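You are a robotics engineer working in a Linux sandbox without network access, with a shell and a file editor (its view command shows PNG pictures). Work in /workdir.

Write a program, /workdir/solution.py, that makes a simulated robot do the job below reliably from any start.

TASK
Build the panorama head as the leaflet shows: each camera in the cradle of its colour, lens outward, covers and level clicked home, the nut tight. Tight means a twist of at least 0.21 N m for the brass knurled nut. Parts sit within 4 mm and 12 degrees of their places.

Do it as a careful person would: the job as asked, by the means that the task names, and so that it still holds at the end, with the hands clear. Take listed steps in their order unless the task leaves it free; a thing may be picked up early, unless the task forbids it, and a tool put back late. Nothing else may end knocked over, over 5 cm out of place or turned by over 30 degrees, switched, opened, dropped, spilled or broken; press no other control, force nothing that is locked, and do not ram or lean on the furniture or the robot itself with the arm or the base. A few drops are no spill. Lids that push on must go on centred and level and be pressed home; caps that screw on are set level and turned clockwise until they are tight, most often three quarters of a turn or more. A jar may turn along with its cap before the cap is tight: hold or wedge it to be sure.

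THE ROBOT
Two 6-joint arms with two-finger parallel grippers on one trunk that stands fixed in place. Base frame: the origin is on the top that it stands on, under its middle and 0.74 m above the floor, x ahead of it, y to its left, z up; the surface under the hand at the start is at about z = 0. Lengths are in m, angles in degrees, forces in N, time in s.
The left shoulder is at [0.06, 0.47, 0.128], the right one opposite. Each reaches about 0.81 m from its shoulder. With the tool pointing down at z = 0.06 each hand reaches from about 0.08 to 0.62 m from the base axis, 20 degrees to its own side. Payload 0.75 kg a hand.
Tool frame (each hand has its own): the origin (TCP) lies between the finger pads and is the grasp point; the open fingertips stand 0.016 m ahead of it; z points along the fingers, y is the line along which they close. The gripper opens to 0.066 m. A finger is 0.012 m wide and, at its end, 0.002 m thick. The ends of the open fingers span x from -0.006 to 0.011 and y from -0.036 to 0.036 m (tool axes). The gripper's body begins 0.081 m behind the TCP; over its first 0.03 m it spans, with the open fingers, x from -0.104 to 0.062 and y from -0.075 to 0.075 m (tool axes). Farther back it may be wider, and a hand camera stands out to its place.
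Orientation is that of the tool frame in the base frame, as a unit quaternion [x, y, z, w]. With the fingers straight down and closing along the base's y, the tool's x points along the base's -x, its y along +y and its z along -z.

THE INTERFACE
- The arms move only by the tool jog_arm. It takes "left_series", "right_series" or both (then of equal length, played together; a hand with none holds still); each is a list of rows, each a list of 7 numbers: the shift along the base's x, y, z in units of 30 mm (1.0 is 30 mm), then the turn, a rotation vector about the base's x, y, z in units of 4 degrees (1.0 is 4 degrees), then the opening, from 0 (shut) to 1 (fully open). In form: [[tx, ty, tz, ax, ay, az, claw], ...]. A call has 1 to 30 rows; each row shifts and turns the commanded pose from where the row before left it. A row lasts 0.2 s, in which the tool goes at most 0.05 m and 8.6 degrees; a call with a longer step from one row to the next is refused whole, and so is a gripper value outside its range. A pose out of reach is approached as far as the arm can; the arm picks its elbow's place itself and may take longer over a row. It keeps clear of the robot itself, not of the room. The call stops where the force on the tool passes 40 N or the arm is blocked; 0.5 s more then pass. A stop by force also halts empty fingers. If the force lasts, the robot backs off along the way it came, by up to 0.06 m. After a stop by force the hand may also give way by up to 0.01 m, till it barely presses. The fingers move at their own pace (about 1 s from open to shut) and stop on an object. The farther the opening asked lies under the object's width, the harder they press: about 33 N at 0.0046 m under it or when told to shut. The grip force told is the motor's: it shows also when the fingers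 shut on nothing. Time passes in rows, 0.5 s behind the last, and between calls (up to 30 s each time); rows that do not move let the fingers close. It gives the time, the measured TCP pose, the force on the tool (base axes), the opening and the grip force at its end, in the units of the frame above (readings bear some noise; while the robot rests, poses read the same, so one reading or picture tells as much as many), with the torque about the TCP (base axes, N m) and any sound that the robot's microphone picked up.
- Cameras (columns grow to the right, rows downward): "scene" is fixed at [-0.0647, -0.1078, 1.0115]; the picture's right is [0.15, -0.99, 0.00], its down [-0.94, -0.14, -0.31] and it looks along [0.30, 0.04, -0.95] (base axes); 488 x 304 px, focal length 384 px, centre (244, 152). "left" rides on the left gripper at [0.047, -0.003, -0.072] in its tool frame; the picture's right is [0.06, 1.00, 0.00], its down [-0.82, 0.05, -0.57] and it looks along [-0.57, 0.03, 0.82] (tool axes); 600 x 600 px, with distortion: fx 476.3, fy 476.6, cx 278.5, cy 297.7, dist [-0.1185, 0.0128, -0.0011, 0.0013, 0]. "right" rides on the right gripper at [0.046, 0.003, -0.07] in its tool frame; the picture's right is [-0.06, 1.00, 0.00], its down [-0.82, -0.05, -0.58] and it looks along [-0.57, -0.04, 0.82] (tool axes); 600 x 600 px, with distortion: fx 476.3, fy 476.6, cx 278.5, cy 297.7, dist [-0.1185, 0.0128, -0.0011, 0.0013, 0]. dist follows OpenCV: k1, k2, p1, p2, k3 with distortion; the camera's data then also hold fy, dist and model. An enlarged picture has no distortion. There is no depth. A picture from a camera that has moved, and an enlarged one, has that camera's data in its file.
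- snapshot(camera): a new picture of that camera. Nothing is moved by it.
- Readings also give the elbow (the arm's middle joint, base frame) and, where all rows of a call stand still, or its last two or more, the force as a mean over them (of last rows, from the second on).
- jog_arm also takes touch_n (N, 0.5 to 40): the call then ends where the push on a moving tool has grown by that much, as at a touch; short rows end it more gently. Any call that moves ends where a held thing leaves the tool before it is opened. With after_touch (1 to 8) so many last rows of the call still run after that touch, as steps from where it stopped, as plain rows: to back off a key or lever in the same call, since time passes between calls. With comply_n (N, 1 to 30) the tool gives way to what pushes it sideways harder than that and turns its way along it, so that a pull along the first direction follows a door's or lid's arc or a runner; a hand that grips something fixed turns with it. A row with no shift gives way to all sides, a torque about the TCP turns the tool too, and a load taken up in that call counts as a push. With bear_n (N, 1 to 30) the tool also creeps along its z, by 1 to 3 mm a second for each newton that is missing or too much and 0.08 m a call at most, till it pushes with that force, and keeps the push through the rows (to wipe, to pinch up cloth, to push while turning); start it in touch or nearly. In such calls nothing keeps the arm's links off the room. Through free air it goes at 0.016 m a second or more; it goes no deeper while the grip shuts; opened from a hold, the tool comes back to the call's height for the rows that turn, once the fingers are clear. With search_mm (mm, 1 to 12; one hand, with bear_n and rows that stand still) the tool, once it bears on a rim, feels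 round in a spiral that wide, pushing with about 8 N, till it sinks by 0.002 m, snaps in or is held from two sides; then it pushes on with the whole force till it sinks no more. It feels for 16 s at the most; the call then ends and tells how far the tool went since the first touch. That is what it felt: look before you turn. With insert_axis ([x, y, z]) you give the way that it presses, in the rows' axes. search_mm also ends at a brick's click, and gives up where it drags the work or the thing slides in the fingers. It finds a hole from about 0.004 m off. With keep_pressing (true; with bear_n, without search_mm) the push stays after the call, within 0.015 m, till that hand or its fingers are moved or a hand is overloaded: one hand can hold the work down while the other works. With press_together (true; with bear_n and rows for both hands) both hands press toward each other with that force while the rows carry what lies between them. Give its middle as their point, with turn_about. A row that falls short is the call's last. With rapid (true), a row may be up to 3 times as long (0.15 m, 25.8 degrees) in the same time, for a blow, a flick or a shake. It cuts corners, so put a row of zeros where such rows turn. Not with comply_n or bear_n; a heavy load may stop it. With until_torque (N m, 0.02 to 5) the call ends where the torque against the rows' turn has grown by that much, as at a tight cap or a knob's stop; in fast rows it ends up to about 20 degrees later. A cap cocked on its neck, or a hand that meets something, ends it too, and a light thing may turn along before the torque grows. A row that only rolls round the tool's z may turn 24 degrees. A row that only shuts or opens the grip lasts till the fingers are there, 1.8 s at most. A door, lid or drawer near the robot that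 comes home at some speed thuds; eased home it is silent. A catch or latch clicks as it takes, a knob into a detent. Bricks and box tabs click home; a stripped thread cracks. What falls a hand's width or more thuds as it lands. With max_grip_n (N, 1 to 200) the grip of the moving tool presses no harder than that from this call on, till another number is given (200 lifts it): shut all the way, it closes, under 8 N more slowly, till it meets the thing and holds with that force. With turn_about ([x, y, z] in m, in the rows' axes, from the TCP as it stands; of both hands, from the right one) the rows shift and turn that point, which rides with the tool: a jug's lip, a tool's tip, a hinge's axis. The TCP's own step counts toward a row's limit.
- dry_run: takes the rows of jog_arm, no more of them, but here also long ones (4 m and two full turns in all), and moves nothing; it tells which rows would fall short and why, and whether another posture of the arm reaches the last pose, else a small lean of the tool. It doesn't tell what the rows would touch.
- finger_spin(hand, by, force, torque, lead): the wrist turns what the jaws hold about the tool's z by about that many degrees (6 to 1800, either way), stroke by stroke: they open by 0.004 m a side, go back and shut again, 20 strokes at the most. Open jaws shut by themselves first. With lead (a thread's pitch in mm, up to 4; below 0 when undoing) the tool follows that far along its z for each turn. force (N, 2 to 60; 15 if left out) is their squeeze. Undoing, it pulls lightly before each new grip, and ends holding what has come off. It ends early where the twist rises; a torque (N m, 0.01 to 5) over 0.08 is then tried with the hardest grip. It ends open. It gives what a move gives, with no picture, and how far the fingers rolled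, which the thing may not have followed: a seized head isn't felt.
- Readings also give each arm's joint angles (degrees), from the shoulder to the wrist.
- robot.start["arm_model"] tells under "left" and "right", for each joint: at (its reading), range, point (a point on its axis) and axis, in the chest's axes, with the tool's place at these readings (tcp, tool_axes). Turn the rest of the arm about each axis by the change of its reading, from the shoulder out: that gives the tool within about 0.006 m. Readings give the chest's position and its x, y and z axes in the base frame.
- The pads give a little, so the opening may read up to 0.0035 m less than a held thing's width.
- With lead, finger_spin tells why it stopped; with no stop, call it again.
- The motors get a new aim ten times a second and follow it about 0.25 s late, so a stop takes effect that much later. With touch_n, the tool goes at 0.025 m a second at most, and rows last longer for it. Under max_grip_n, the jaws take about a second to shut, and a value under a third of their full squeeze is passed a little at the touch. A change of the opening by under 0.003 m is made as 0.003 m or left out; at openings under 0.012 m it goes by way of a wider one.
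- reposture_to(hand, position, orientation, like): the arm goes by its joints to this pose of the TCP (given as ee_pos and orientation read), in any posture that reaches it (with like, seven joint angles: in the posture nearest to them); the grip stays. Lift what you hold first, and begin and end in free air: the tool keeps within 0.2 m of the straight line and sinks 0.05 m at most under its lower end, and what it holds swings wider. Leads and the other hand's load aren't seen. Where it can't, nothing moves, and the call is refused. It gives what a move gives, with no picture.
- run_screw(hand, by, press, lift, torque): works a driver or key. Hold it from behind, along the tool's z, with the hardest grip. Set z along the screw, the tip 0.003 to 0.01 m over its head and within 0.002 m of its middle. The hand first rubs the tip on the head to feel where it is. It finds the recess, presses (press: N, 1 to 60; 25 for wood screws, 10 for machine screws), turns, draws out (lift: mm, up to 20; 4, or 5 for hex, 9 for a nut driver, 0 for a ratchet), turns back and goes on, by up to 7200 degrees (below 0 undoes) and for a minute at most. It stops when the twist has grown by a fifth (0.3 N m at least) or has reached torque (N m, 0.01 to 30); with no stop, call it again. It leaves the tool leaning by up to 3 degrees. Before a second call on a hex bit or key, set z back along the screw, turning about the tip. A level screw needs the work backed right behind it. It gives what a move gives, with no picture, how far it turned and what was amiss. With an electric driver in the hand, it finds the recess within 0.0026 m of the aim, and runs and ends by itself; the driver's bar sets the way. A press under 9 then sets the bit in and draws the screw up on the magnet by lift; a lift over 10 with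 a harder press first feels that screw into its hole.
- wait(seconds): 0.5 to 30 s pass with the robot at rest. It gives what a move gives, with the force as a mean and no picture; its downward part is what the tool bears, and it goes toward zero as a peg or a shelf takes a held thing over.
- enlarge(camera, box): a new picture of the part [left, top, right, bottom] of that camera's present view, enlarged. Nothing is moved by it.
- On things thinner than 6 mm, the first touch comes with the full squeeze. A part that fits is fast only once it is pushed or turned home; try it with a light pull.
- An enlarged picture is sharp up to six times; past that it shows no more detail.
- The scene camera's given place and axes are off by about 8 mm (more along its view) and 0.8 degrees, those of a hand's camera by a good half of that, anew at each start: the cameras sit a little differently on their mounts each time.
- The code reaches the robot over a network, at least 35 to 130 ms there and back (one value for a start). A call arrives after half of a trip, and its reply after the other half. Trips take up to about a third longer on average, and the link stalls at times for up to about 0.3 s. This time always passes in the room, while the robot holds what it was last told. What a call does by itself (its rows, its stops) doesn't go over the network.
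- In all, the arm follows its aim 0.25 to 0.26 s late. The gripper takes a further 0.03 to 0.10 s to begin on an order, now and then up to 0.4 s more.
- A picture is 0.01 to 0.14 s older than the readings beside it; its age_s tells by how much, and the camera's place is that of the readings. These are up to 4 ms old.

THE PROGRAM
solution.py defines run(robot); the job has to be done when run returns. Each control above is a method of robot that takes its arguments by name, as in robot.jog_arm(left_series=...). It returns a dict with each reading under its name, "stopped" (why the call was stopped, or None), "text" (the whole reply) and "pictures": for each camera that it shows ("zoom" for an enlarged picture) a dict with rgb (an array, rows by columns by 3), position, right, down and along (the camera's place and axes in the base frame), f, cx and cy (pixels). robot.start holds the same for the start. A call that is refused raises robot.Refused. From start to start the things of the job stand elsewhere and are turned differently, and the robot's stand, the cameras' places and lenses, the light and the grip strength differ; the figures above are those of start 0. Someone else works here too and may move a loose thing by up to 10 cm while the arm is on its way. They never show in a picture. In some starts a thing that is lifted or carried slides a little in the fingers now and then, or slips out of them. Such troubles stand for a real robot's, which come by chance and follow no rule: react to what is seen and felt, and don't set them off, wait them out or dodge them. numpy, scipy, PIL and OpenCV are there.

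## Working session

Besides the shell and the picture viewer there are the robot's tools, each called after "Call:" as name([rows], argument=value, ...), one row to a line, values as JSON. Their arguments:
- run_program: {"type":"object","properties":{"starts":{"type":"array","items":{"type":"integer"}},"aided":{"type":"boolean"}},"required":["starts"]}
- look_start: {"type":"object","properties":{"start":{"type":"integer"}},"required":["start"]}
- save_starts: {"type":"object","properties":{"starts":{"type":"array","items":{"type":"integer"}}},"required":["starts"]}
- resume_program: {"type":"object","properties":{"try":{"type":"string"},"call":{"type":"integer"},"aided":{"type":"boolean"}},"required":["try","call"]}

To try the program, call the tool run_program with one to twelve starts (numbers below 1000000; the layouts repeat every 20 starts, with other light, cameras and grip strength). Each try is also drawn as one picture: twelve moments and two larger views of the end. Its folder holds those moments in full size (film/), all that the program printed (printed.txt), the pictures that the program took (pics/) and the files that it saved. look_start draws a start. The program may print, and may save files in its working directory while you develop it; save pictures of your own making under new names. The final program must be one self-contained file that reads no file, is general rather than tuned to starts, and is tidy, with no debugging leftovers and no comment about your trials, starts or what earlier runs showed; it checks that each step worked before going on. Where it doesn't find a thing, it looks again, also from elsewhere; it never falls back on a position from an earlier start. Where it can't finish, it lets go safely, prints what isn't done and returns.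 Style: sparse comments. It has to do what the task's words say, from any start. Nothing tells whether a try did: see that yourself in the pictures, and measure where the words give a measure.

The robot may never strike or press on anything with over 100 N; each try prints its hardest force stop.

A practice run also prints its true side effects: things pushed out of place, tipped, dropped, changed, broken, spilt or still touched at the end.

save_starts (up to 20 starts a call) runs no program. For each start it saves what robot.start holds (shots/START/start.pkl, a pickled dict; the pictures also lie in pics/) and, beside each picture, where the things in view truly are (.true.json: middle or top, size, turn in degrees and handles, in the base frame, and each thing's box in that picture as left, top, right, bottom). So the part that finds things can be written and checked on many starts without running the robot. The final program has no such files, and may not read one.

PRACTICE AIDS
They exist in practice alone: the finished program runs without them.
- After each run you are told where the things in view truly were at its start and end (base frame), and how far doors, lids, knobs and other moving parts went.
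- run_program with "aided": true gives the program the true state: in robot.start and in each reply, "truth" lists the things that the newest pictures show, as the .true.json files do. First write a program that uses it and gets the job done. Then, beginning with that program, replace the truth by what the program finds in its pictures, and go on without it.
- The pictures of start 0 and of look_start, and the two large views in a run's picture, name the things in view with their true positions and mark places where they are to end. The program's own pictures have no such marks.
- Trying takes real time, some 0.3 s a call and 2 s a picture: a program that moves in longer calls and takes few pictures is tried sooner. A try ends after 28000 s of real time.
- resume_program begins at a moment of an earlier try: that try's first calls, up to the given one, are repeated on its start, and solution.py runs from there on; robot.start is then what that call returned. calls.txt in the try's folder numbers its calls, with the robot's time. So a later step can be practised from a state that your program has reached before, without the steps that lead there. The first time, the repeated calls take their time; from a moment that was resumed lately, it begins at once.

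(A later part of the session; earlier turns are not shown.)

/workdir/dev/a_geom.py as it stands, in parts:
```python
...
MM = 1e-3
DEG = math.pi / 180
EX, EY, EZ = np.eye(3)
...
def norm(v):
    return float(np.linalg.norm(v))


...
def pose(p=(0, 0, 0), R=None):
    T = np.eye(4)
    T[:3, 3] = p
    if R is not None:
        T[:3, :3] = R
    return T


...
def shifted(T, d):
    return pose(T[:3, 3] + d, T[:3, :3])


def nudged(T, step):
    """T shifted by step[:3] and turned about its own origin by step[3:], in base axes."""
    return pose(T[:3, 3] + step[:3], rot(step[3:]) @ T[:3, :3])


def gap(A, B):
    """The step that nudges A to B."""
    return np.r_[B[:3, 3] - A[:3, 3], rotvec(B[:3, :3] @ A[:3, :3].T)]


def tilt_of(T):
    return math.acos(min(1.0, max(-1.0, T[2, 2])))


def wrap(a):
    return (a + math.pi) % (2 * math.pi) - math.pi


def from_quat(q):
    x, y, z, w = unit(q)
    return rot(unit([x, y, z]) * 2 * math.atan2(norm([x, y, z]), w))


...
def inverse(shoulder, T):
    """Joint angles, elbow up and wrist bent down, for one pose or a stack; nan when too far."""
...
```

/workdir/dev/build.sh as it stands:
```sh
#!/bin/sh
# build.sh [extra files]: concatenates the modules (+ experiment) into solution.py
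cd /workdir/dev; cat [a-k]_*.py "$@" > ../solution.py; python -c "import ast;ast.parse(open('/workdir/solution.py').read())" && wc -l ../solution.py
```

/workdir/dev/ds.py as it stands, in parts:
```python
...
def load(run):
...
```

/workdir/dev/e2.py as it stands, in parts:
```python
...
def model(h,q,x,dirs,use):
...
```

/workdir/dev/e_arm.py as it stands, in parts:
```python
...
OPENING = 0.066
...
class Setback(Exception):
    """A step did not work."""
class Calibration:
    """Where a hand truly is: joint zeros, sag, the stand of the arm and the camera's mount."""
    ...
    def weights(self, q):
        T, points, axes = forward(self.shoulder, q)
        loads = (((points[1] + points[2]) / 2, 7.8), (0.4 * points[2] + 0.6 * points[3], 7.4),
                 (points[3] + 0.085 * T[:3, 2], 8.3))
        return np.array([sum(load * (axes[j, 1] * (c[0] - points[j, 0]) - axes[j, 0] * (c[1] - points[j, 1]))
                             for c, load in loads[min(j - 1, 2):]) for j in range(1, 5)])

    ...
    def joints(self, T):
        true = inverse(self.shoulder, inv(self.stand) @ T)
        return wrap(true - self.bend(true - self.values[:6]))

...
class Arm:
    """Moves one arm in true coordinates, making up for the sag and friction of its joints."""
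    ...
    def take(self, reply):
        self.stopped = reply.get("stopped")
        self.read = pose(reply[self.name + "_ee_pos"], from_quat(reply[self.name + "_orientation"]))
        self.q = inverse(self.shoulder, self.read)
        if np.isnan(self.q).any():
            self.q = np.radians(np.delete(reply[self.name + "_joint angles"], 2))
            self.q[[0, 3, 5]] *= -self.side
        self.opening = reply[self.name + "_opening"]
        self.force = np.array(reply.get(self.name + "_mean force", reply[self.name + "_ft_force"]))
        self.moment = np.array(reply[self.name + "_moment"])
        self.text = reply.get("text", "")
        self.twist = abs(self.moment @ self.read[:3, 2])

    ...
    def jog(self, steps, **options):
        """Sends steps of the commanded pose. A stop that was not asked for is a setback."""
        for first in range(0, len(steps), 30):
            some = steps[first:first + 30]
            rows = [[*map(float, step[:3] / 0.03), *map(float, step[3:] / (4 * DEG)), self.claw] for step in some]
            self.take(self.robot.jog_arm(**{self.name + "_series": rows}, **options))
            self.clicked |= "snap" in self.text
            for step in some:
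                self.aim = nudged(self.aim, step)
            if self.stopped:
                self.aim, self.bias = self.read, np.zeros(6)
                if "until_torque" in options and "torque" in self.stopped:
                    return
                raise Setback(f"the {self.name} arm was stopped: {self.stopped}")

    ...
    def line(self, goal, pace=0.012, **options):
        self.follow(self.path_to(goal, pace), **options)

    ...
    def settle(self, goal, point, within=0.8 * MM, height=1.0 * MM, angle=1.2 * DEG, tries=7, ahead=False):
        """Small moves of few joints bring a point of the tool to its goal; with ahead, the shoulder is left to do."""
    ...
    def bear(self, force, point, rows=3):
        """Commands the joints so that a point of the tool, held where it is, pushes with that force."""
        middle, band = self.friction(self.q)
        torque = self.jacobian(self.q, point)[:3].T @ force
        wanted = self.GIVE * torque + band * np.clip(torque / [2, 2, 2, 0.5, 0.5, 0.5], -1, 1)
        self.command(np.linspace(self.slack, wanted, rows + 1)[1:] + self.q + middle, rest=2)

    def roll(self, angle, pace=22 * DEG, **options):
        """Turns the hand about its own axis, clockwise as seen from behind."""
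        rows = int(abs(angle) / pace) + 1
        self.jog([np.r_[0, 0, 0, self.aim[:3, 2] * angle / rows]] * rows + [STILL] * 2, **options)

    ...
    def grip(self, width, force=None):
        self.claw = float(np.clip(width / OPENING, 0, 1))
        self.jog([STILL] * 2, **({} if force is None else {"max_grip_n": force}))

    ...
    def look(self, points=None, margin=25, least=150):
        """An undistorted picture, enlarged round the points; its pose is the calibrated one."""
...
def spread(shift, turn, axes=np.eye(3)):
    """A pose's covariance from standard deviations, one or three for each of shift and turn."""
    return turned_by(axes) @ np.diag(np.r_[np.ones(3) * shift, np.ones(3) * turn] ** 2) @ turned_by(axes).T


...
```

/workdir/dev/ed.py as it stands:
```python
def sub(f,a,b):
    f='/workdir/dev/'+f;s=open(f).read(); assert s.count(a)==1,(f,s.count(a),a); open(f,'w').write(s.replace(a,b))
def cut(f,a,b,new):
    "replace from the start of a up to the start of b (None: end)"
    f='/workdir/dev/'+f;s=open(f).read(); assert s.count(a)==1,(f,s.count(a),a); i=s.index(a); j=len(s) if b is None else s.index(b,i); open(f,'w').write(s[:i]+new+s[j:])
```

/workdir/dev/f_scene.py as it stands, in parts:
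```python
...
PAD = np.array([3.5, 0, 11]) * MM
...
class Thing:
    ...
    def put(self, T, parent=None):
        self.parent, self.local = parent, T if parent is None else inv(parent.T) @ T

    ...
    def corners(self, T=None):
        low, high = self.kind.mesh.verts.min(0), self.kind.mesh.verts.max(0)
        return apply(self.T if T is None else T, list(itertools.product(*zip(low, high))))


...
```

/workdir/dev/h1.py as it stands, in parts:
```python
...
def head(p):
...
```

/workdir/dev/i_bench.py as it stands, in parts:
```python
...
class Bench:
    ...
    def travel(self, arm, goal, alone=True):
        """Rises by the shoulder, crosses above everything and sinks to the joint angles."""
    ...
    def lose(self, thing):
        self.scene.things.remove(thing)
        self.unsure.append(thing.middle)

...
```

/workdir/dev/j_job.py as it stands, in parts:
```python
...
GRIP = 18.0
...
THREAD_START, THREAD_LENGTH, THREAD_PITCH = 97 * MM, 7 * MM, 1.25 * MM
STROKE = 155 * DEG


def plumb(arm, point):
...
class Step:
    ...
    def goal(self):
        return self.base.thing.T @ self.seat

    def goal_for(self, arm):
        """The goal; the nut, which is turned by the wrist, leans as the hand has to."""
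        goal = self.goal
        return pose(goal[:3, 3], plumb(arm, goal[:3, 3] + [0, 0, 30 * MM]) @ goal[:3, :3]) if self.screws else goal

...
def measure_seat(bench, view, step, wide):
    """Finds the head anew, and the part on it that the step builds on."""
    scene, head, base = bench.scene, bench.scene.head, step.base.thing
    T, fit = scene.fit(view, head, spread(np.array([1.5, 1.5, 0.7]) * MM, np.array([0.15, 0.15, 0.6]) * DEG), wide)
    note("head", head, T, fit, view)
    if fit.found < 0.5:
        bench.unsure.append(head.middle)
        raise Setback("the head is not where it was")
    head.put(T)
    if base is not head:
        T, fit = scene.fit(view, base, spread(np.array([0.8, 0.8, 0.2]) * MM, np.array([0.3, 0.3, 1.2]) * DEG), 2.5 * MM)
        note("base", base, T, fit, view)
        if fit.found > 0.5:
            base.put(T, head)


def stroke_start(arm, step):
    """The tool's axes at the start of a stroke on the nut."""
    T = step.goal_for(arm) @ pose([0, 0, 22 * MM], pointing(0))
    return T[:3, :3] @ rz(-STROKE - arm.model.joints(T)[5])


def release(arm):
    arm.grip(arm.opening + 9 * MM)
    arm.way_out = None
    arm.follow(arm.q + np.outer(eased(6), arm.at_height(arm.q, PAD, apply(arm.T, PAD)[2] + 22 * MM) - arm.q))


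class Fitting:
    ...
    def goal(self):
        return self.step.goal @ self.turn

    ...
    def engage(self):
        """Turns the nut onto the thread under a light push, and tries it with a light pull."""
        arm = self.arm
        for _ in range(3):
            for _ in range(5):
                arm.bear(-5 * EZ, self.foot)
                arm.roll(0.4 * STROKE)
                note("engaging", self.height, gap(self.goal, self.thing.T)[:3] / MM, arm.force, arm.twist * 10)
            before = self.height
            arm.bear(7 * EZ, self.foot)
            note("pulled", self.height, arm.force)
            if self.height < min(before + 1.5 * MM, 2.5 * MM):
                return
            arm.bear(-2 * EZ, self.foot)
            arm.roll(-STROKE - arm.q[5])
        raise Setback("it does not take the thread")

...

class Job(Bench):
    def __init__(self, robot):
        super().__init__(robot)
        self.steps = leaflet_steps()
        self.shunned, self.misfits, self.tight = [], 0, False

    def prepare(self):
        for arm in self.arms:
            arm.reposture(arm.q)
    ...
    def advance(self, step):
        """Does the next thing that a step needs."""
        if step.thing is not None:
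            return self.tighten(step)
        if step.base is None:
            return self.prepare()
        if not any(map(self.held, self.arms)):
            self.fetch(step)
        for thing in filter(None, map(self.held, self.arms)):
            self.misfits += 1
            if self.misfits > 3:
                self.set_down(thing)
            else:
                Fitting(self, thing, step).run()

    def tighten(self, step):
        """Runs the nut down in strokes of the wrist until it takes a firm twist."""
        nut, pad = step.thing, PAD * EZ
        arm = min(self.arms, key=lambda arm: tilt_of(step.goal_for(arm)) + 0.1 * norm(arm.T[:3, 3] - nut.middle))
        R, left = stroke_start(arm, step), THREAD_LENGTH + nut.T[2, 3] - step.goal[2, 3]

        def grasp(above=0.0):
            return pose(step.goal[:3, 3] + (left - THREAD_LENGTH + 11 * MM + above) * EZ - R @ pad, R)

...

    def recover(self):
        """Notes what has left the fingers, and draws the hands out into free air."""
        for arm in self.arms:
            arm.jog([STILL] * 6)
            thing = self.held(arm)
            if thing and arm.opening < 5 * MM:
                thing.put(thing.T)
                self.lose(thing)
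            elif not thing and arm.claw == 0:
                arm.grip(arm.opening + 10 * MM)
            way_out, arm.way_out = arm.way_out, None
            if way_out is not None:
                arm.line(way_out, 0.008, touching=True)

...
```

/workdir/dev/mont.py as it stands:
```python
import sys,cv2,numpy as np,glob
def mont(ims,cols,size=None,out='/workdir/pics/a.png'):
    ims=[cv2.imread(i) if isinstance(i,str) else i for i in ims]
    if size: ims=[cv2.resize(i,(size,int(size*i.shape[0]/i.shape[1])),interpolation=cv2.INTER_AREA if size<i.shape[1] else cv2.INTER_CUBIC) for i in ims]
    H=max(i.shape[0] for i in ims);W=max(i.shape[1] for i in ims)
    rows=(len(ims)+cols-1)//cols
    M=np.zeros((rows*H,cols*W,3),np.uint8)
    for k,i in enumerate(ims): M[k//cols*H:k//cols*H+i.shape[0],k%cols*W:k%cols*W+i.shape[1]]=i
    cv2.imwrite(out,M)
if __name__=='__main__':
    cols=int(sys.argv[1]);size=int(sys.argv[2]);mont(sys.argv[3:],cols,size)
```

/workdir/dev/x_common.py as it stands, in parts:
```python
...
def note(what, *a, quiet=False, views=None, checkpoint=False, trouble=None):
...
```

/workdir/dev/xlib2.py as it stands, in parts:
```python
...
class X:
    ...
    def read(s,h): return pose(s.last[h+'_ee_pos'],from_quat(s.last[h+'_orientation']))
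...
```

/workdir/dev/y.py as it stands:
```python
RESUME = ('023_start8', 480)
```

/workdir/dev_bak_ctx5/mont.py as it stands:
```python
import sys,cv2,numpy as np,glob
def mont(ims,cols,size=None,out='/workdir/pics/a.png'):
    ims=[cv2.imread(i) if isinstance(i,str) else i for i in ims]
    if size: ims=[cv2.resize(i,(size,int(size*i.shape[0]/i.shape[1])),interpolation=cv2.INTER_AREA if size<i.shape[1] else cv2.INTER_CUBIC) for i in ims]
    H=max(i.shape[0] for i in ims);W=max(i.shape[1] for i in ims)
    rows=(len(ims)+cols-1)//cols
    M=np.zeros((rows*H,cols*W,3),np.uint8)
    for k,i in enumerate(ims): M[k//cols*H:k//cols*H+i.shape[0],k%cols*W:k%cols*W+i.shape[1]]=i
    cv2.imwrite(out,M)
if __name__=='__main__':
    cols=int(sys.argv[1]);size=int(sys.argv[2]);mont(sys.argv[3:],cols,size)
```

```bash
cd /workdir/dev; cat ed.py; python - <<'E'
from ed import *
f='j_job.py'
cut(f, "    def tighten(self, step):", "    def recover(self):", "")
sub(f, "            return self.tighten(step)\n", "            self.tight = Tightening(self, step).run()\n            return\n")
sub(f, "class Job(Bench):", '''class Tightening:
    """Runs the nut down in strokes of the wrist until it takes a firm twist."""

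    def __init__(self, bench, step):
        self.bench, self.step, self.nut = bench, step, step.thing
        self.arm = min(bench.arms, key=lambda arm: tilt_of(step.goal_for(arm)) + 0.1 * norm(arm.T[:3, 3] - step.goal[:3, 3]))
        self.left = THREAD_LENGTH + self.nut.T[2, 3] - step.goal[2, 3]

    @property
    def place(self):
        return shifted(self.step.goal, (self.left - THREAD_LENGTH) * EZ)

    def grasp(self, point, above=0.0):
        R = stroke_start(self.arm, self.step)
        return pose(self.place[:3, 3] + (11.5 * MM + above) * EZ - R @ point, R)

    def measure(self):
        """How far the nut stands above its seat."""
        scene, nut = self.bench.scene, self.nut
        nut.put(self.place, scene.head)
        view = self.arm.look(np.vstack([nut.corners(), self.step.base.thing.corners()]))
        measure_seat(self.bench, view, self.step, 3 * MM)
        nut.put(self.place, scene.head)
        T, fit = scene.fit(view, nut, spread(np.array([0.4, 0.4, 1.5]) * MM, 2 * DEG), 3 * MM)
        note("nut", nut, T, fit, view)
        if fit.found < 0.45:
            self.bench.lose(nut)
            self.step.thing = None
            raise Setback("it is not seen on the thread")
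        return float(np.clip(self.left + T[2, 3] - nut.T[2, 3], 0, THREAD_LENGTH))

    def clasp(self, point, force):
        arm, grasp = self.arm, self.grasp(point)
        if norm(gap(arm.T, grasp)[:3]) > 4 * MM:
            arm.line(shifted(grasp, [0, 0, 1.5 * MM]), 0.008)
        worst = arm.settle(grasp, point, 0.9 * MM, 2 * MM, 1.5 * DEG)
        arm.grip(0, force)
        note("regrip", worst, gap(grasp, arm.T), arm.opening, self.left)
        if abs(arm.opening - 28.5 * MM) > 3.5 * MM:
            raise Setback("the fingers did not close on it")

    def stroke(self):
        """One long turn about the nut's axis; tells whether it met the seat."""
        self.clasp(PAD * [0.3, 0, 1], GRIP)
        self.arm.roll(STROKE - self.arm.q[5], (20 if self.left > 2.2 * MM else 7) * DEG, until_torque=0.12)
        note("stroke", self.arm.q[5] / DEG, self.arm.twist * 10, self.arm.force, self.arm.opening)
        return bool(self.arm.stopped)

    def wring(self):
        """Small turns with the hardest grip; tells whether the twist became firm."""
        arm = self.arm
        self.clasp(PAD, 200)
        width = arm.opening
        for _ in range(25):
            arm.roll((1 if arm.twist > 0.2 else 2) * DEG)
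            note("firm", arm.q[5] / DEG, arm.twist * 10, arm.opening)
            if arm.twist > FIRM or arm.opening < width - 1.5 * MM:
                break
        return arm.twist > FIRM

    def run(self):
        arm, seated, firm = self.arm, False, False
        arm.claw = 44 * MM / OPENING
        self.bench.travel(arm, arm.model.joints(self.grasp(PAD * EZ, 22 * MM)))
        self.left = self.measure()
        for _ in range(16):
            if seated:
                firm = self.wring()
            seated = not seated and self.stroke()
            self.left = max(0.0, self.left - THREAD_PITCH * (arm.q[5] + STROKE) / (2 * math.pi))
            arm.grip(44 * MM)
            if firm:
                break
            arm.roll(-STROKE - arm.q[5])
            self.left = (self.left + self.measure()) / 2
        release(arm)
        if not firm or self.measure() > 1.5 * MM:
            raise Setback("it is not tight")
        return True


class Job(Bench):''')
sub(f, "STROKE = 155 * DEG\n", "STROKE = 155 * DEG\nFIRM = 0.34  # N m as read: what the nut needs, the wrist's friction and a margin\n")
sub(f, '''    T, fit = scene.fit(view, head, spread(np.array([1.5, 1.5, 0.7]) * MM, np.array([0.15, 0.15, 0.6]) * DEG), wide)
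    note("head", head, T, fit, view)
''', '''    T, fit = scene.fit(view, head, spread(np.array([1.5, 1.5, 0.7]) * MM, np.array([0.15, 0.15, 0.6]) * DEG), wide)
    if fit.found < 0.55:
        slid = spread(np.array([8, 8, 0.7]) * MM, np.array([0.15, 0.15, 6]) * DEG)
        starts = [nudged(head.T, np.r_[x * MM, y * MM, 0, 0, 0, turn * DEG])
                  for x, y, turn in itertools.product((-7, 0, 7), (-7, 0, 7), (-5, 0, 5))]
        T, fit = max([(T, fit)] + [scene.fit(view, head, slid, 5 * MM, start) for start in starts],
                     key=lambda option: option[1].found + 0.05 * (option[0] is T))
    note("head", head, T, fit, view)
''')
sub(f, "                arm.bear(-5 * EZ, self.foot)\n", "                arm.bear((-5 if self.height > -2 * MM else -1) * EZ, self.foot)\n")
f='e_arm.py'
sub(f, "self.twist = abs(self.moment @ self.read[:3, 2])", "self.twist = -self.moment @ self.read[:3, 2]")
sub(f, '''if "until_torque" in options and "torque" in self.stopped:''', '''if "until_torque" in options and ("torque" in self.stopped or "left the tool" in self.stopped):''')
E
sed -n '/^def nudged/,/^$/p;/^def gap/,/^$/p' a_geom.py; sh build.sh x_common.py y.py
```

```text
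def sub(f,a,b):
    f='/workdir/dev/'+f;s=open(f).read(); assert s.count(a)==1,(f,s.count(a),a); open(f,'w').write(s.replace(a,b))
def cut(f,a,b,new):
    "replace from the start of a up to the start of b (None: end)"
    f='/workdir/dev/'+f;s=open(f).read(); assert s.count(a)==1,(f,s.count(a),a); i=s.index(a); j=len(s) if b is None else s.index(b,i); open(f,'w').write(s[:i]+new+s[j:])
def nudged(T, step):
    """T shifted by step[:3] and turned about its own origin by step[3:], in base axes."""
    return pose(T[:3, 3] + step[:3], rot(step[3:]) @ T[:3, :3])

def gap(A, B):
    """The step that nudges A to B."""
    return np.r_[B[:3, 3] - A[:3, 3], rotvec(B[:3, :3] @ A[:3, :3].T)]

2458 ../solution.py
```

```bash
cd /workdir/dev; python - <<'E'
from ed import *
sub('e_arm.py', '''("torque" in self.stopped or "left the tool" in self.stopped):''', '''"torque" in self.stopped:''')
f='j_job.py'
sub(f, "PAD * [0.3, 0, 1]", "PAD * EZ")
sub(f, "        arm, seated, firm = self.arm, False, False\n", "        arm = self.arm\n")
sub(f, "        self.left = self.measure()\n", "        self.left = self.measure()\n        seated, firm = self.left < 0.5 * MM, False\n")
E
sh build.sh x_common.py y.py
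```

```text
2459 ../solution.py
```

Call:
resume_program(try="023_start8", call=480, aided=true)

```text
start 8: the program ran to its end; ended at 1329 s after 225 calls; force stops 0; side effects: none; picture: runs/025_start8/film.png
truly, at the start (base frame, m): round steel head middle [0.411, -0.006, 0.052], turned 86.0 degrees; red mini camera middle [0.291, 0.262, 0.026], turned 127.0 degrees; yellow power cell middle [0.22, 0.162, 0.017], turned 119.0 degrees; green mini camera middle [0.39, 0.292, 0.026], turned 92.0 degrees; yellow power cell middle [0.448, 0.116, 0.017], turned 179.0 degrees; blue mini camera middle [0.471, 0.246, 0.026], turned 119.0 degrees; yellow power cell middle [0.397, 0.222, 0.021], turned -61.0 degrees; silver spacer tube middle [0.333, -0.155, 0.033], turned 12.0 degrees; orange three-armed clamp middle [0.453, -0.251, 0.013], turned 155.0 degrees; black cell cover middle [0.276, -0.169, 0.011], turned -90.0 degrees; black cell cover middle [0.143, -0.2, 0.007], turned -14.0 degrees; black cell cover middle [0.168, -0.303, 0.007], turned 137.0 degrees; brass knurled nut middle [0.317, -0.319, 0.012], turned 57.0 degrees; white bubble level middle [0.348, -0.249, 0.015], turned 43.0 degrees; green clamp parts tray middle [0.368, -0.235, 0.005], turned -90.0 degrees; green camera tray middle [0.368, 0.235, 0.007], turned -90.0 degrees
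truly, at the end (base frame, m): round steel head middle [0.431, -0.003, 0.052], turned 94.0 degrees; red mini camera middle [0.485, 0.0, 0.036], turned 94.0 degrees; green mini camera middle [0.4, 0.041, 0.036], turned -146.0 degrees; blue mini camera middle [0.407, -0.053, 0.036], turned -27.0 degrees; silver spacer tube middle [0.43, -0.004, 0.043], turned 11.0 degrees; orange three-armed clamp middle [0.423, 0.006, 0.081], turned -140.0 degrees; black cell cover middle [0.402, 0.039, 0.065], turned 34.0 degrees; black cell cover middle [0.408, -0.05, 0.065], turned -26.0 degrees; black cell cover middle [0.483, -0.001, 0.065], turned 94.0 degrees; brass knurled nut middle [0.431, -0.003, 0.098], turned 75.0 degrees; white bubble level middle [0.46, 0.056, 0.025], turned 80.0 degrees; towel middle [0.351, 0.515, 0.029], its own corners [[0.446, 0.472, 0.005], [0.413, 0.564, 0.001], [0.267, 0.523, 0.001], [0.308, 0.459, 0.001]], 29% lying open; teal t-shirt middle [0.357, -0.556, 0.032], its own corners (two of the hem, then the upper outer ends) [[0.343, -0.471, 0.002], [0.361, -0.548, 0.001], [0.259, -0.604, 0.001], [0.431, -0.499, 0.001]], the middle of its top edge [0.329, -0.646, 0.002], 21% lying open; green camera tray middle [0.368, 0.235, 0.007], turned -90.0 degrees; green clamp parts tray middle [0.368, -0.235, 0.005], turned -90.0 degrees
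The panorama head is built.
```

```bash
cd /workdir; d=$(ls -d runs/* | tail -1); echo $d; grep -v " base #\| nut #" $d/notes.txt | cut -c1-150 | tail -n +12 | head -90
```

```text
runs/025_start8
 494 head #5 head found 0.75/91 [-0.1  0.2 -0.   0.   0.  -0. ]
 499 aimed 0.93 13.2mm [  -0.4    0.2   13.2    7.9    5.8 -149.8]
 500 entered 8.5mm [  -0.2   -0.3    8.5    7.3    5.  -149.8] [-3.1 -4.2 -0.9]
 502 engaging 5.5mm [ 0.2 -0.   5.5] [-1.3 -3.4  1.9] 0.26
 504 engaging -0.6mm [ 1.  -0.5 -0.6] [2.6 3.4 7.1] 0.59
 506 engaging -4.0mm [-0.3  0.1 -4. ] [4.6 8.4 7.7] 0.69
 508 engaging -4.5mm [-0.6  2.  -4.5] [ 4.5  6.6 -5.4] 0.95
 510 engaging -4.7mm [ 1.4  2.6 -4.7] [ 1.3 -1.1 -6.6] 0.37
 511 pulled -4.6mm [ -1.9  -3.  -13.4]
 515 twins nut lead 0.96 5.52/0.93 3.86/0.32
 515 after #7 nut found 0.93/0 [-0.   0.2 -0.6 -0.5  0.1 -0. ]
 515 STEP the nut 2 t=1020 cpu=1
 519 head #8 head found 0.78/125 [ 0.1  0.3 -0.1  0.   0.  -0.2]
 524 regrip 0.60 [-0.3 -0.4 -0.2 -0.1  0.1 -0.2] 29.2mm 6.7mm
 525 stroke 154.83 0.75 [ 1.2  1.4 -1. ] 28.6mm
 528 head #11 head found 0.76/121 [-0.3 -0.2 -0.3  0.  -0.  -0.2]
 533 regrip 0.89 [ 0.2 -0.2  1.6 -0.8 -0.3 -0.1] 29.2mm 5.7mm
 534 stroke 154.52 0.66 [-6.  -9.3 -0.2] 28.7mm
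 537 head #14 head found 0.79/118 [-0.  0. -0.  0. -0. -0.]
 545 regrip 1.83 [ 1.3  0.3  5.4 -0.7 -0.7  0.1] 29.1mm 4.7mm
 546 stroke 154.97 0.29 [-2.8 -3.6  0.7] 28.6mm
 549 head #17 head found 0.77/118 [ 0.1 -0.1 -0.  -0.  -0.  -0. ]
 552 regrip 0.63 [ 0.3  0.2 -0.9 -0.9 -0.4  0.1] 29.2mm 3.6mm
 553 stroke 154.81 0.49 [-1.9 -3.3 -8.7] 28.6mm
 556 head #20 head found 0.75/118 [-0.2 -0.  -0.1 -0.  -0.  -0. ]
 565 regrip 2.99 [ 3.3  1.1  5.1  0.4 -0.7 -0.1] 28.7mm 2.6mm
 566   ~ stopped in row 18 (right hand): the held thing left the tool; the commanded pose is now the measured one
 566 TROUBLE Setback('the right arm was stopped: stopped in row 18 (right hand): the held thing left the tool; the commanded pose is now the measured 
 566 STEP the nut 3 t=1120 cpu=2
 573 head #23 head found 0.68/115 [-0.2 -0.7 -0.6  0.  -0.   0.2]
 573 TROUBLE Setback('a pose is out of reach')
 573 STEP the nut 4 t=1135 cpu=2
 578 head #26 head found 0.73/142 [ 0.1  0.9  0.4 -0.   0.  -0.3]
 587 regrip 1.37 [ 0.7  0.1  0.   0.1 -0.8 -0.1] 29.2mm 2.4mm
 588   ~ stopped in row 5 (right hand): the held thing left the tool; the commanded pose is now the measured one
 588 TROUBLE Setback('the right arm was stopped: stopped in row 5 (right hand): the held thing left the tool; the commanded pose is now the measured o
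 588 STEP the nut 5 t=1161 cpu=2
 593 head #29 head found 0.79/129 [ 0.3 -0.4  0.9  0.  -0.   0. ]
 602 regrip 1.36 [ 0.3 -0.1 -0.4  2.1 -0.3  0.5] 29.1mm 1.8mm
 604 stroke 154.51 0.75 [3.8 5.3 5.2] 28.6mm
 607 head #32 head found 0.55/87 [10.3 -0.6 -0.8 -0.  -0.   6.1]
 616 regrip 1.28 [ 2.  -1.1 -0.6  1.1  1.3  0.1] 28.9mm 0.5mm
 617   ~ stopped in row 8 (right hand): the torque grew by the amount asked; the commanded pose is now the measured one
 617 stroke -111.31 -0.43 [-6.  -5.8 -2.2] 28.2mm
 620 head #35 head found 0.70/120 [10.   3.9 -0.   0.   0.   1.5]
 627 regrip 0.91 [ 0.2 -0.5 -1.5  0.4  1.   0.3] 29.1mm 0.4mm
 628 firm -153.83 1.13 29.1mm
 629 firm -151.93 1.32 29.2mm
 630 firm -149.93 1.23 29.2mm
 631 firm -147.88 1.39 29.2mm
 632 firm -146.00 1.36 29.2mm
 633 firm -143.87 1.46 29.2mm
 634 firm -142.03 1.14 29.2mm
 635 firm -139.95 0.92 29.4mm
 636 firm -138.00 1.41 29.4mm
 637 firm -135.87 1.19 29.4mm
 638 firm -133.44 0.98 29.4mm
 639 firm -131.72 1.51 29.6mm
 640 firm -129.78 1.61 29.6mm
 641 firm -127.64 1.64 29.6mm
 642 firm -125.51 1.80 29.6mm
 643 firm -123.78 1.19 29.6mm
 644 firm -121.69 1.08 29.6mm
 645 firm -119.49 1.32 29.6mm
 646 firm -117.67 1.59 29.6mm
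 647 firm -115.57 1.93 29.6mm
 648 firm -113.65 1.81 29.6mm
 649 firm -111.46 1.64 29.6mm
 650 firm -109.67 2.11 29.8mm
 651 firm -108.63 1.69 29.8mm
 652 firm -106.76 2.35 29.8mm
 655 head #38 head found 0.66/122 [-0.3 -0.3  0.1  0.   0.   0.2]
 664 regrip 1.19 [ 0.3 -0.2 -1.   1.1  1.5  0.2] 29.9mm 0.3mm
 665   ~ stopped in row 3 (right hand): the torque grew by the amount asked; the commanded pose is now the measured one
 665 stroke -152.35 -0.91 [-3.2 -4.2 -4.1] 29.9mm
 668 head #41 head found 0.83/132 [ 0.1 -0.1  0.2 -0.  -0.   0. ]
 676 regrip 1.54 [ 0.9 -0.3 -0.1  0.9  2.3  0.4] 29.6mm 0.3mm
 677 firm -154.70 2.22 29.6mm
 678 firm -153.84 1.78 29.6mm
 679 firm -152.16 2.00 29.6mm
 680 firm -151.09 2.36 29.6mm
 681 firm -150.38 2.52 29.8mm
 682 firm -149.45 2.56 29.8mm
 683 firm -148.45 2.28 29.8mm
 684 firm -147.18 2.73 29.8mm
 685 firm -146.21 2.19 29.8mm
 686 firm -145.49 2.82 29.8mm
 687 firm -144.19 2.87 29.8mm
 688 firm -143.27 2.44 29.8mm
 689 firm -142.33 2.66 29.8mm
```

```bash
cd /workdir; d=runs/025_start8; grep -v " base #" $d/notes.txt | cut -c1-150 | tail -n 16;  python - <<'E'
import pickle,numpy as np
d=pickle.load(open('runs/025_start8/log.pkl','rb'))
for i,(n,k,r) in enumerate(d['calls']):
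    c=i+d['first']+1
    if 537<=c<=546 or 556<=c<=566 or 579<=c<=588:
        t={x['name']:x for x in r.get('truth') or []}
        print(c,n,len(k.get('right_series',[])),np.round(r.get('right_ee_pos',[0]),4),r.get('right_joint angles'),r.get('right_opening'), t.get('round steel head',{}).get('centre',''))
E
```

```text
 687 firm -144.19 2.87 29.8mm
 688 firm -143.27 2.44 29.8mm
 689 firm -142.33 2.66 29.8mm
 690 firm -140.97 2.40 29.6mm
 691 firm -139.61 1.97 29.6mm
 692 firm -137.75 1.73 29.4mm
 693 firm -135.68 1.65 29.2mm
 694 firm -133.90 2.24 29.2mm
 695 firm -132.96 2.19 29.2mm
 696 firm -132.01 2.69 29.1mm
 697 firm -131.39 2.97 29.1mm
 698 firm -130.37 3.09 29.2mm
 699 firm -129.53 3.49 29.2mm
 703 head #44 head found 0.69/140 [ 0.1  0.1 -0.3  0.   0.  -0. ]
 703 nut #46 nut found 0.79/156 [0.3 0.1 0.2 0.1 1.6 0. ]
 705 END 
537 enlarge 0 [0] None None [0.411, -0.006, 0.052]
538 jog_arm 2 [ 0.4113 -0.0058  0.1183] [54.5, 49.0, 0.0, 34.0, -4.6, 91.5, -155.0] 0.0437 [0.411, -0.006, 0.052]
539 jog_arm 2 [ 0.4109 -0.0053  0.1178] [54.5, 49.0, 0.0, 34.0, -4.5, 91.4, -155.0] 0.0437 [0.411, -0.006, 0.052]
540 jog_arm 2 [ 0.4109 -0.005   0.1178] [54.5, 49.0, 0.0, 34.1, -4.5, 91.4, -154.9] 0.0437 [0.411, -0.006, 0.052]
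541 jog_arm 2 [ 0.4097 -0.0066  0.1191] [54.5, 49.0, 0.0, 33.7, -4.5, 92.2, -155.0] 0.0437 [0.411, -0.006, 0.052]
542 jog_arm 2 [ 0.4088 -0.0081  0.1092] [54.5, 48.9, 0.0, 35.8, -4.5, 91.1, -154.9] 0.0437 [0.411, -0.006, 0.052]
543 jog_arm 2 [ 0.4091 -0.0072  0.1126] [54.5, 49.0, 0.0, 35.0, -4.5, 91.5, -154.9] 0.0437 [0.411, -0.006, 0.052]
544 jog_arm 2 [ 0.4111 -0.0062  0.1208] [54.5, 49.1, 0.0, 33.3, -4.7, 92.3, -154.9] 0.0437 [0.411, -0.006, 0.052]
545 jog_arm 2 [ 0.4116 -0.0063  0.1226] [54.5, 49.2, 0.0, 32.8, -4.9, 92.6, -154.9] 0.0291 [0.411, -0.006, 0.052]
546 jog_arm 18 [ 0.4112 -0.0059  0.119 ] [54.5, 49.2, 0.0, 33.5, -4.8, 92.0, 154.8] 0.0286 [0.411, -0.006, 0.052]
556 enlarge 0 [0] None None [0.411, -0.006, 0.052]
557 jog_arm 1 [ 0.4103 -0.0058  0.116 ] [54.3, 48.3, 0.0, 35.7, -3.9, 90.4, -155.1] 0.0435 [0.411, -0.006, 0.052]
558 jog_arm 2 [ 0.4092 -0.0093  0.1121] [54.3, 48.4, 0.0, 36.3, -4.3, 90.9, -155.1] 0.0435 [0.411, -0.006, 0.052]
559 jog_arm 2 [ 0.4109 -0.0072  0.1151] [54.3, 48.4, 0.0, 35.7, -4.3, 90.6, -155.1] 0.0435 [0.411, -0.006, 0.052]
560 jog_arm 2 [ 0.4117 -0.0055  0.1183] [54.3, 48.5, 0.0, 35.0, -4.2, 90.6, -155.1] 0.0435 [0.411, -0.006, 0.052]
561 jog_arm 2 [ 0.411  -0.005   0.1178] [54.3, 48.4, 0.0, 35.1, -3.9, 90.6, -155.1] 0.0435 [0.411, -0.006, 0.052]
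562 jog_arm 2 [ 0.4096 -0.0064  0.1091] [54.3, 48.4, 0.0, 36.9, -3.8, 89.7, -155.1] 0.0435 [0.411, -0.006, 0.052]
563 jog_arm 2 [ 0.4105 -0.0075  0.1129] [54.3, 48.4, 0.0, 36.2, -4.2, 90.3, -155.1] 0.0435 [0.411, -0.006, 0.052]
564 jog_arm 2 [ 0.412  -0.0049  0.1195] [54.3, 48.4, 0.0, 34.9, -4.1, 90.6, -155.1] 0.0435 [0.411, -0.006, 0.052]
565 jog_arm 2 [ 0.4134 -0.0056  0.1198] [54.2, 48.4, 0.0, 34.9, -4.2, 90.5, -155.1] 0.0287 [0.411, -0.006, 0.052]
566 jog_arm 18 [ 0.4102 -0.0043  0.1236] [54.3, 47.6, 0.0, 35.6, -3.7, 90.2, 154.6] 0.0126 [0.411, -0.006, 0.052]
579 jog_arm 7 [ 0.4095 -0.0052  0.1217] [54.5, 47.5, 0.0, 36.2, -4.4, 90.0, -154.2] 0.044 [0.411, -0.006, 0.052]
580 jog_arm 2 [ 0.4111 -0.0085  0.1085] [54.5, 47.4, 0.0, 39.0, -5.2, 88.1, -154.6] 0.044 [0.411, -0.006, 0.052]
581 jog_arm 2 [ 0.4112 -0.0076  0.1128] [54.5, 47.7, 0.0, 37.6, -5.1, 89.1, -154.7] 0.044 [0.411, -0.006, 0.052]
582 jog_arm 2 [ 0.4109 -0.0073  0.1128] [54.5, 47.7, 0.0, 37.6, -5.0, 89.1, -154.7] 0.044 [0.411, -0.006, 0.052]
583 jog_arm 2 [ 0.4092 -0.0058  0.1124] [54.5, 47.7, 0.0, 37.6, -4.3, 89.0, -154.7] 0.044 [0.411, -0.006, 0.052]
584 jog_arm 2 [ 0.4113 -0.0073  0.1124] [54.5, 47.8, 0.0, 37.4, -4.8, 89.2, -154.8] 0.044 [0.411, -0.006, 0.052]
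585 jog_arm 2 [ 0.4112 -0.0079  0.1137] [54.5, 47.8, 0.0, 37.1, -4.9, 89.5, -154.8] 0.044 [0.411, -0.006, 0.052]
586 jog_arm 2 [ 0.4112 -0.0061  0.1142] [54.5, 47.8, 0.0, 37.1, -4.6, 89.2, -154.8] 0.044 [0.411, -0.006, 0.052]
587 jog_arm 2 [ 0.4109 -0.0063  0.1145] [54.4, 47.7, 0.0, 37.1, -4.4, 89.3, -154.8] 0.0292 [0.411, -0.006, 0.052]
588 jog_arm 18 [ 0.4111 -0.0065  0.1269] [54.2, 47.9, 0.0, 34.4, -3.9, 91.4, -69.4] 0.0 [0.411, -0.006, 0.052]
```

```bash
cd /workdir/dev; cat lib.py; cat > f1.py <<'E'
import sys,pickle
from lib import *
np.set_printoptions(precision=2,suppress=True,linewidth=200)
def leads(run):
    d=pickle.load(open('/workdir/runs/%s/log.pkl'%run,'rb'))
    out={}
    for name,side in (('left',1),('right',-1)):
        sh=np.array([0.06,0.47*side,0.128]); aim=None; q0=None; rows=[]
        cal=Calibration(sh,np.eye(4))
        for i,(n,k,r) in enumerate(d['calls']):
            if 'refused' in r: continue
            if n=='reposture_to' and k['hand']==name: aim=pose(k['position'],from_quat(k['orientation']))
            elif n=='jog_arm' and name+'_series' in k and aim is not None:
                prev=aim; qc=[inverse(sh,aim)]
                for row in k[name+'_series']: aim=nudged(aim,np.r_[np.array(row[:3])*0.03,np.array(row[3:6])*4*DEG]); qc.append(inverse(sh,aim))
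                if r.get('stopped'): aim=None; continue
                q=inverse(sh,pose(r[name+'_ee_pos'],from_quat(r[name+'_orientation'])))
                qc=np.array(qc); last=qc[-1]-qc[max(0,len(qc)-6)]
                if q0 is not None and r[name+'_opening']>0.035: rows.append((i,q,wrap(qc[-1]-q),wrap(q-q0),last,np.r_[0,cal.weights(q),0],len(qc)-1))
                q0=q
        out[name]=rows
    return out
if __name__=='__main__':
  for run in sys.argv[1:]:
    for name,rows in leads(run).items():
        s=run+' '+name+': '
        for j in (0,1,2,3,4):
            R=[r for r in rows if abs(r[3][j])>0.25*DEG and np.sign(r[3][j])==np.sign(r[4][j])]
            l=np.array([r[2][j] for r in R])/DEG; w=np.array([np.sign(r[3][j]) for r in R]); t=np.array([r[5][j] for r in R])
            mid=-Arm.GIVE[j]/DEG*t; band=np.array([.19,0,.5,.2,.24])[j]+(j==1)*(0.55+0.065*abs(t))
            e=l-mid-w*band
            up,dn=np.median(e[w>0]),np.median(e[w<0])
            s+=' j%d n%d bias %.2f dband %.2f sd %.2f |'%(j,len(R),(up+dn)/2,(up-dn)/2,1.48*np.median(abs(e-np.where(w>0,up,dn))))
        print(s)
E
python f1.py 023_start2 023_start8 023_start14
```

```text
import sys,pickle,time,os,json,glob
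sys.path.insert(0,'/workdir/dev')
from mont import mont
for f in ('a_geom','b_mesh','c_shapes','d_fit','e_arm','f_scene','g_find','h_plan','i_bench','j_job','dbg'):
    if os.path.exists(f'/workdir/dev/{f}.py'): exec(compile(open(f'/workdir/dev/{f}.py').read(),f,'exec'))
np.set_printoptions(precision=2,suppress=True,linewidth=170)
S={'left':np.array([0.06,0.47,0.128]),'right':np.array([0.06,-0.47,0.128])}
def show(ims,cols,size=None): mont([i[...,::-1] for i in ims],cols,size)
023_start2 left:  j0 n34 bias 0.02 dband -0.07 sd 0.09 | j1 n62 bias -0.02 dband 0.01 sd 0.19 | j2 n55 bias -0.15 dband -0.17 sd 0.34 | j3 n39 bias -0.09 dband -0.12 sd 0.15 | j4 n50 bias 0.12 dband -0.13 sd 0.28 |
023_start2 right:  j0 n23 bias 0.05 dband -0.06 sd 0.17 | j1 n30 bias -0.08 dband -0.00 sd 0.15 | j2 n34 bias 0.16 dband -0.30 sd 0.34 | j3 n30 bias 0.07 dband -0.11 sd 0.15 | j4 n33 bias 0.02 dband -0.07 sd 0.28 |
023_start8 left:  j0 n68 bias 0.02 dband -0.06 sd 0.12 | j1 n90 bias -0.06 dband -0.04 sd 0.20 | j2 n98 bias -0.08 dband -0.14 sd 0.29 | j3 n72 bias -0.01 dband -0.09 sd 0.18 | j4 n95 bias 0.03 dband -0.04 sd 0.25 |
023_start8 right:  j0 n48 bias -0.05 dband -0.04 sd 0.12 | j1 n75 bias -0.01 dband 0.17 sd 0.19 | j2 n63 bias 0.00 dband -0.08 sd 0.19 | j3 n48 bias 0.03 dband -0.11 sd 0.20 | j4 n66 bias 0.00 dband -0.01 sd 0.19 |
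023_start14 left:  j0 n52 bias 0.00 dband -0.06 sd 0.13 | j1 n80 bias -0.28 dband 0.12 sd 0.24 | j2 n67 bias 0.16 dband -0.13 sd 0.38 | j3 n62 bias 0.02 dband -0.10 sd 0.16 | j4 n69 bias -0.03 dband -0.03 sd 0.26 |
023_start14 right:  j0 n29 bias -0.19 dband -0.02 sd 0.13 | j1 n36 bias -0.17 dband 0.06 sd 0.23 | j2 n33 bias 0.17 dband -0.07 sd 0.29 | j3 n33 bias 0.05 dband -0.10 sd 0.13 | j4 n34 bias -0.03 dband -0.07 sd 0.20 |
```

```bash
cd /workdir/dev; cat > f2.py <<'E'
from f1 import *
for run in ('023_start2','023_start8','023_start14'):
  for name,rows in leads(run).items():
    s=run+' '+name
    for lo,hi in ((0,4),(4,7),(7,10),(10,12),(12,20)):
        R=[r for r in rows if abs(r[3][1])>0.25*DEG and np.sign(r[3][1])==np.sign(r[4][1]) and lo<abs(r[5][1])<hi]
        if len(R)<3: continue
        l=np.array([r[2][1] for r in R])/DEG; w=np.array([np.sign(r[3][1]) for r in R]); t=np.array([r[5][1] for r in R])
        e=l+0.165*t-w*(0.55+0.065*abs(t))
        s+=' | t%d n%d dn %.2f up %.2f'%(lo,len(R),np.median(e[w>0]) if (w>0).any() else np.nan,np.median(e[w<0]) if (w<0).any() else np.nan)
    print(s)
d=pickle.load(open('/workdir/runs/025_start8/log.pkl','rb'))
P=pickle.loads(pickle.load(open('/workdir/runs/023_start8/points.pkl','rb'))[480]); aim=P['arms'][1][1]; print('bias',P['arms'][1][2]/DEG,'offsets',P['arms'][1][0][:6]/DEG)
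sh=S['right']; cal=Calibration(sh,np.eye(4))
for i,(n,k,r) in enumerate(d['calls']):
    c=i+481
    if n=='jog_arm' and 'right_series' in k:
        for row in k['right_series']: aim=nudged(aim,np.r_[np.array(row[:3])*0.03,np.array(row[3:6])*4*DEG])
        q=inverse(sh,pose(r['right_ee_pos'],from_quat(r['right_orientation']))); t=np.r_[0,cal.weights(q),0]
        if 495<=c<=504 or 535<=c<=546: print(c,q/DEG,(wrap(inverse(sh,aim)-q)+Arm.GIVE*t)/DEG,t[1:3])
E
python f2.py
```

```text
023_start2 left | t0 n11 dn 0.09 up 0.11 | t4 n24 dn -0.03 up -0.17 | t7 n27 dn 0.06 up 0.03
023_start2 right | t0 n11 dn -0.21 up 0.03 | t4 n9 dn 0.04 up -0.15 | t7 n10 dn -0.07 up -0.18
023_start8 left | t0 n20 dn -0.20 up 0.15 | t4 n37 dn -0.11 up -0.23 | t7 n33 dn -0.07 up -0.30
023_start8 right | t0 n23 dn 0.11 up -0.05 | t4 n34 dn 0.16 up -0.22 | t7 n18 dn 0.19 up -0.31
023_start14 left | t0 n13 dn -0.20 up -0.29 | t4 n32 dn -0.05 up -0.34 | t7 n35 dn -0.30 up -0.59
023_start14 right | t0 n8 dn -0.47 up -0.01 | t4 n13 dn -0.11 up -0.33 | t7 n15 dn -0.09 up -0.35
bias [ 0.   -0.03  0.07  0.    0.   -0.03] offsets [-0.97  0.28 -0.08  3.63 -0.64  1.29]
495 [  54.07   48.15   32.16   -3.72   93.22 -155.  ] [-0.19  1.41 -0.79 -0.26  0.2  -0.31] [9.01 3.85]
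496 [  54.05   48.1    32.26   -3.72   93.17 -155.02] [-0.17  1.46 -0.89 -0.26  0.36 -0.29] [9.   3.85]
497 [  54.     48.29   32.18   -3.64   93.15 -155.06] [-0.11  1.27 -0.8   0.17  0.38 -0.25] [9.01 3.85]
498 [  54.01   48.43   31.95   -3.57   93.33 -155.05] [-0.13  1.13 -0.57  0.25  0.36 -0.26] [9.02 3.85]
499 [  54.04   48.34   32.65   -3.43   93.06 -155.09] [-0.15  1.22 -1.28  0.12  0.79 -0.22] [9.02 3.85]
500 [  54.05   49.23   31.81   -3.59   93.72 -155.12] [-0.16  1.38 -0.43  0.27  0.12 -0.19] [9.06 3.84]
501 [  54.07   49.26   32.25   -3.6    93.42 -155.07] [-0.02  1.57  0.12  0.01  0.4  -0.08] [9.06 3.84]
502 [ 54.03  49.63  31.63  -3.66  93.92 -93.2 ] [ 0.01  1.2   0.74  0.07 -0.1   0.05] [9.07 3.84]
503 [ 53.99  50.01  31.55  -3.73  93.82 -93.24] [0.04 1.22 0.64 0.07 0.18 0.  ] [9.09 3.84]
504 [ 53.96  49.88  32.31  -3.57  93.49 -31.44] [ 0.07  1.35 -0.12 -0.1   0.51  0.21] [9.09 3.84]
535 [ 54.5   48.84  34.43  -4.66  91.67 154.97] [-0.06  0.54  0.3   0.19 -0.13 -0.01] [9.05 3.86]
536 [  54.47   48.96   34.06   -4.62   92.15 -155.03] [-0.03  0.42  0.66  0.14 -0.61  0.01] [9.05 3.85]
538 [  54.44   48.85   34.24   -4.55   91.43 -155.02] [-0.    0.53  0.48  0.08 -0.67  0.  ] [9.06 3.86]
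539 [  54.45   48.93   34.18   -4.39   91.43 -155.  ] [-0.01  0.45  0.55  0.09 -0.31 -0.02] [9.06 3.86]
540 [  54.47   49.05   33.96   -4.39   91.54 -154.99] [-0.03  0.33  0.77  0.09 -0.12 -0.03] [9.07 3.86]
541 [  54.49   49.     33.78   -4.45   92.26 -154.87] [-0.05  0.38  0.95  0.15 -0.49 -0.15] [9.06 3.85]
542 [  54.47   48.87   35.88   -4.42   91.02 -154.88] [-0.03  0.5   0.37  0.12 -0.06 -0.14] [9.06 3.86]
543 [  54.49   49.19   34.64   -4.41   91.78 -154.92] [-0.05  0.2   0.3   0.11 -0.34 -0.1 ] [9.07 3.85]
544 [  54.5    49.05   33.4    -4.74   92.23 -154.92] [-0.06  0.34  0.81  0.08 -0.51 -0.09] [9.06 3.85]
545 [  54.51   49.25   32.68   -4.91   92.73 -154.97] [-0.07  0.14  1.52  0.24 -1.01 -0.05] [9.07 3.85]
546 [ 54.54  49.18  33.49  -4.84  92.07 154.96] [-0.1   0.2   0.72  0.17 -0.35 -0.01] [9.07 3.86]
```

```bash
cd /workdir/dev; sed -n '/^class Obstacles/,/^class Scene/p' f_scene.py | head -90; sed -n '/^def pointing/,/^$/p;/^def hand_points/,/^$/p;/^def posture_cost/,/^$/p;/^def raised/,/^$/p' a_geom.py f_scene.py h_plan.py
```

```text
class Obstacles:
    def __init__(self, solids):
        at, self.half, self.radius = map(np.array, zip(*solids))
        self.centre, self.axes = at[:, :3, 3], at[:, :3, :3]

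    def distances(self, points, rows=slice(None)):
        d = np.abs((points - self.centre[rows, None]) @ self.axes[rows]) - self.half[rows, None]
        radius = self.radius[rows, None]
        x, y, z = d[..., 0] + radius, d[..., 1] + radius, d[..., 2]
        flat = np.hypot(np.maximum(x, 0), np.maximum(y, 0)) + np.minimum(np.maximum(x, y), 0) - radius
        return np.hypot(np.maximum(flat, 0), np.maximum(z, 0)) + np.minimum(np.maximum(flat, z), 0)

    def clearance(self, points, padding=0.0):
        """The least distance of the points from the solids and the table."""
        middle = (points.min(0) + points.max(0)) / 2
        near = self.distances(middle[None])[:, 0] < np.linalg.norm(points - middle, axis=1).max() + 0.03
        return float((np.vstack([self.distances(points, near), points[None, :, 2]]) - padding).min())


def outline(corners, spacing):
    corners = np.array(corners, float)
    return np.vstack([np.linspace(a, b, int(norm(b - a) / spacing) + 2)[:-1]
                      for a, b in zip(corners, np.roll(corners, -1, 0))])


def gripper_points():
    """Points on the shut +y finger and on the hand's body, each with the room it needs."""
    _, base, tip = np.array(finger_mesh(), float)
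    finger = np.vstack([outline(tip + (base - tip) * t, 3 + 9 * t) for t in (0, .05, .11, .18, .27, .38, .5, .64, .8, 1)]
                       + [outline(base + [0, 0, dz], 12) for dz in (-12, -24)])
    body = np.vstack([outline([(x0, -y, z), (x1, -y, z), (x1, y, z), (x0, y, z)], 12) for x0, x1, y, z in (
        (-24, 24, 75, -81), (-8, 8, 60, -81), (-30, 30, 75, -105), (40, 62, 12, -76), (24, 64, 12, -95),
        (-95, -60, 30, -104), (-78, -30, 12, -108), (-106, -50, 32, -125), (-104, 35, 32, -150), (-35, 35, 40, -200))])
    return finger * MM, np.clip(0.06 * (16 - finger[:, 2]), 0, 4) * MM, body * MM


FINGER_POINTS, FINGER_PADDING, BODY_POINTS = gripper_points()


def hand_points(opening, body=True):
    finger = FINGER_POINTS + [0, opening / 2, 0]
    points = [finger, finger * [1, -1, 1]] + [BODY_POINTS] * body
    return np.vstack(points), np.r_[FINGER_PADDING, FINGER_PADDING, [6 * MM] * len(BODY_POINTS) * body]


class Scene:
def pointing(heading, lean=0.0):
    """Tool axes for fingers that point down and lean toward heading; the camera is behind."""
    return rz(heading) @ ry(math.pi - lean)

def hand_points(opening, body=True):
    finger = FINGER_POINTS + [0, opening / 2, 0]
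    points = [finger, finger * [1, -1, 1]] + [BODY_POINTS] * body
    return np.vstack(points), np.r_[FINGER_PADDING, FINGER_PADDING, [6 * MM] * len(BODY_POINTS) * body]

def posture_cost(q):
    """How far joint angles are from comfortable ones; infinite outside their range."""
    d = np.degrees(q)
    elbow_out = -norm(UPPER_ARM) * np.sin(q[..., 1] + 11 * DEG) * np.abs(np.sin(q[..., 0]))
    cost = ((np.maximum(48 - d[..., 2], 0) / 12) ** 2 + (np.maximum(d[..., 4] - 106, 0) / 8) ** 2
            + (np.maximum(40 - d[..., 4], 0) / 12) ** 2 + (d[..., 3] / 90) ** 2 + (d[..., 5] / 165) ** 6
            + (np.maximum(elbow_out - 0.06, 0) / 0.025) ** 2)
    return np.where(((q > JOINT_LOW) & (q < JOINT_HIGH)).all(-1), cost, np.inf)

def raised(arm, q, points, height):
    """The joint angles that bring the points of the tool above a height: by the shoulder as far as that
    keeps the elbow clear of a wall behind it, then by the elbow."""
    q, limit = q.copy(), min(q[1], -24 * DEG)
    for _ in range(12):
        heights = apply(arm.model.tool(q), points)[:, 2]
        if heights.min() > height - 1 * MM:
            break
        slopes = arm.jacobian(q, points[heights.argmin()])[2]
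        way = np.eye(6)[1] if q[1] > limit else np.array([0, 0, 1, 0, -math.cos(q[3]) * (q[4] < 100 * DEG), 0])
        q -= way * min((height - heights.min()) / max(-slopes @ way, 0.1), 15 * DEG)
        q[1] = max(q[1], limit)
    return q
```

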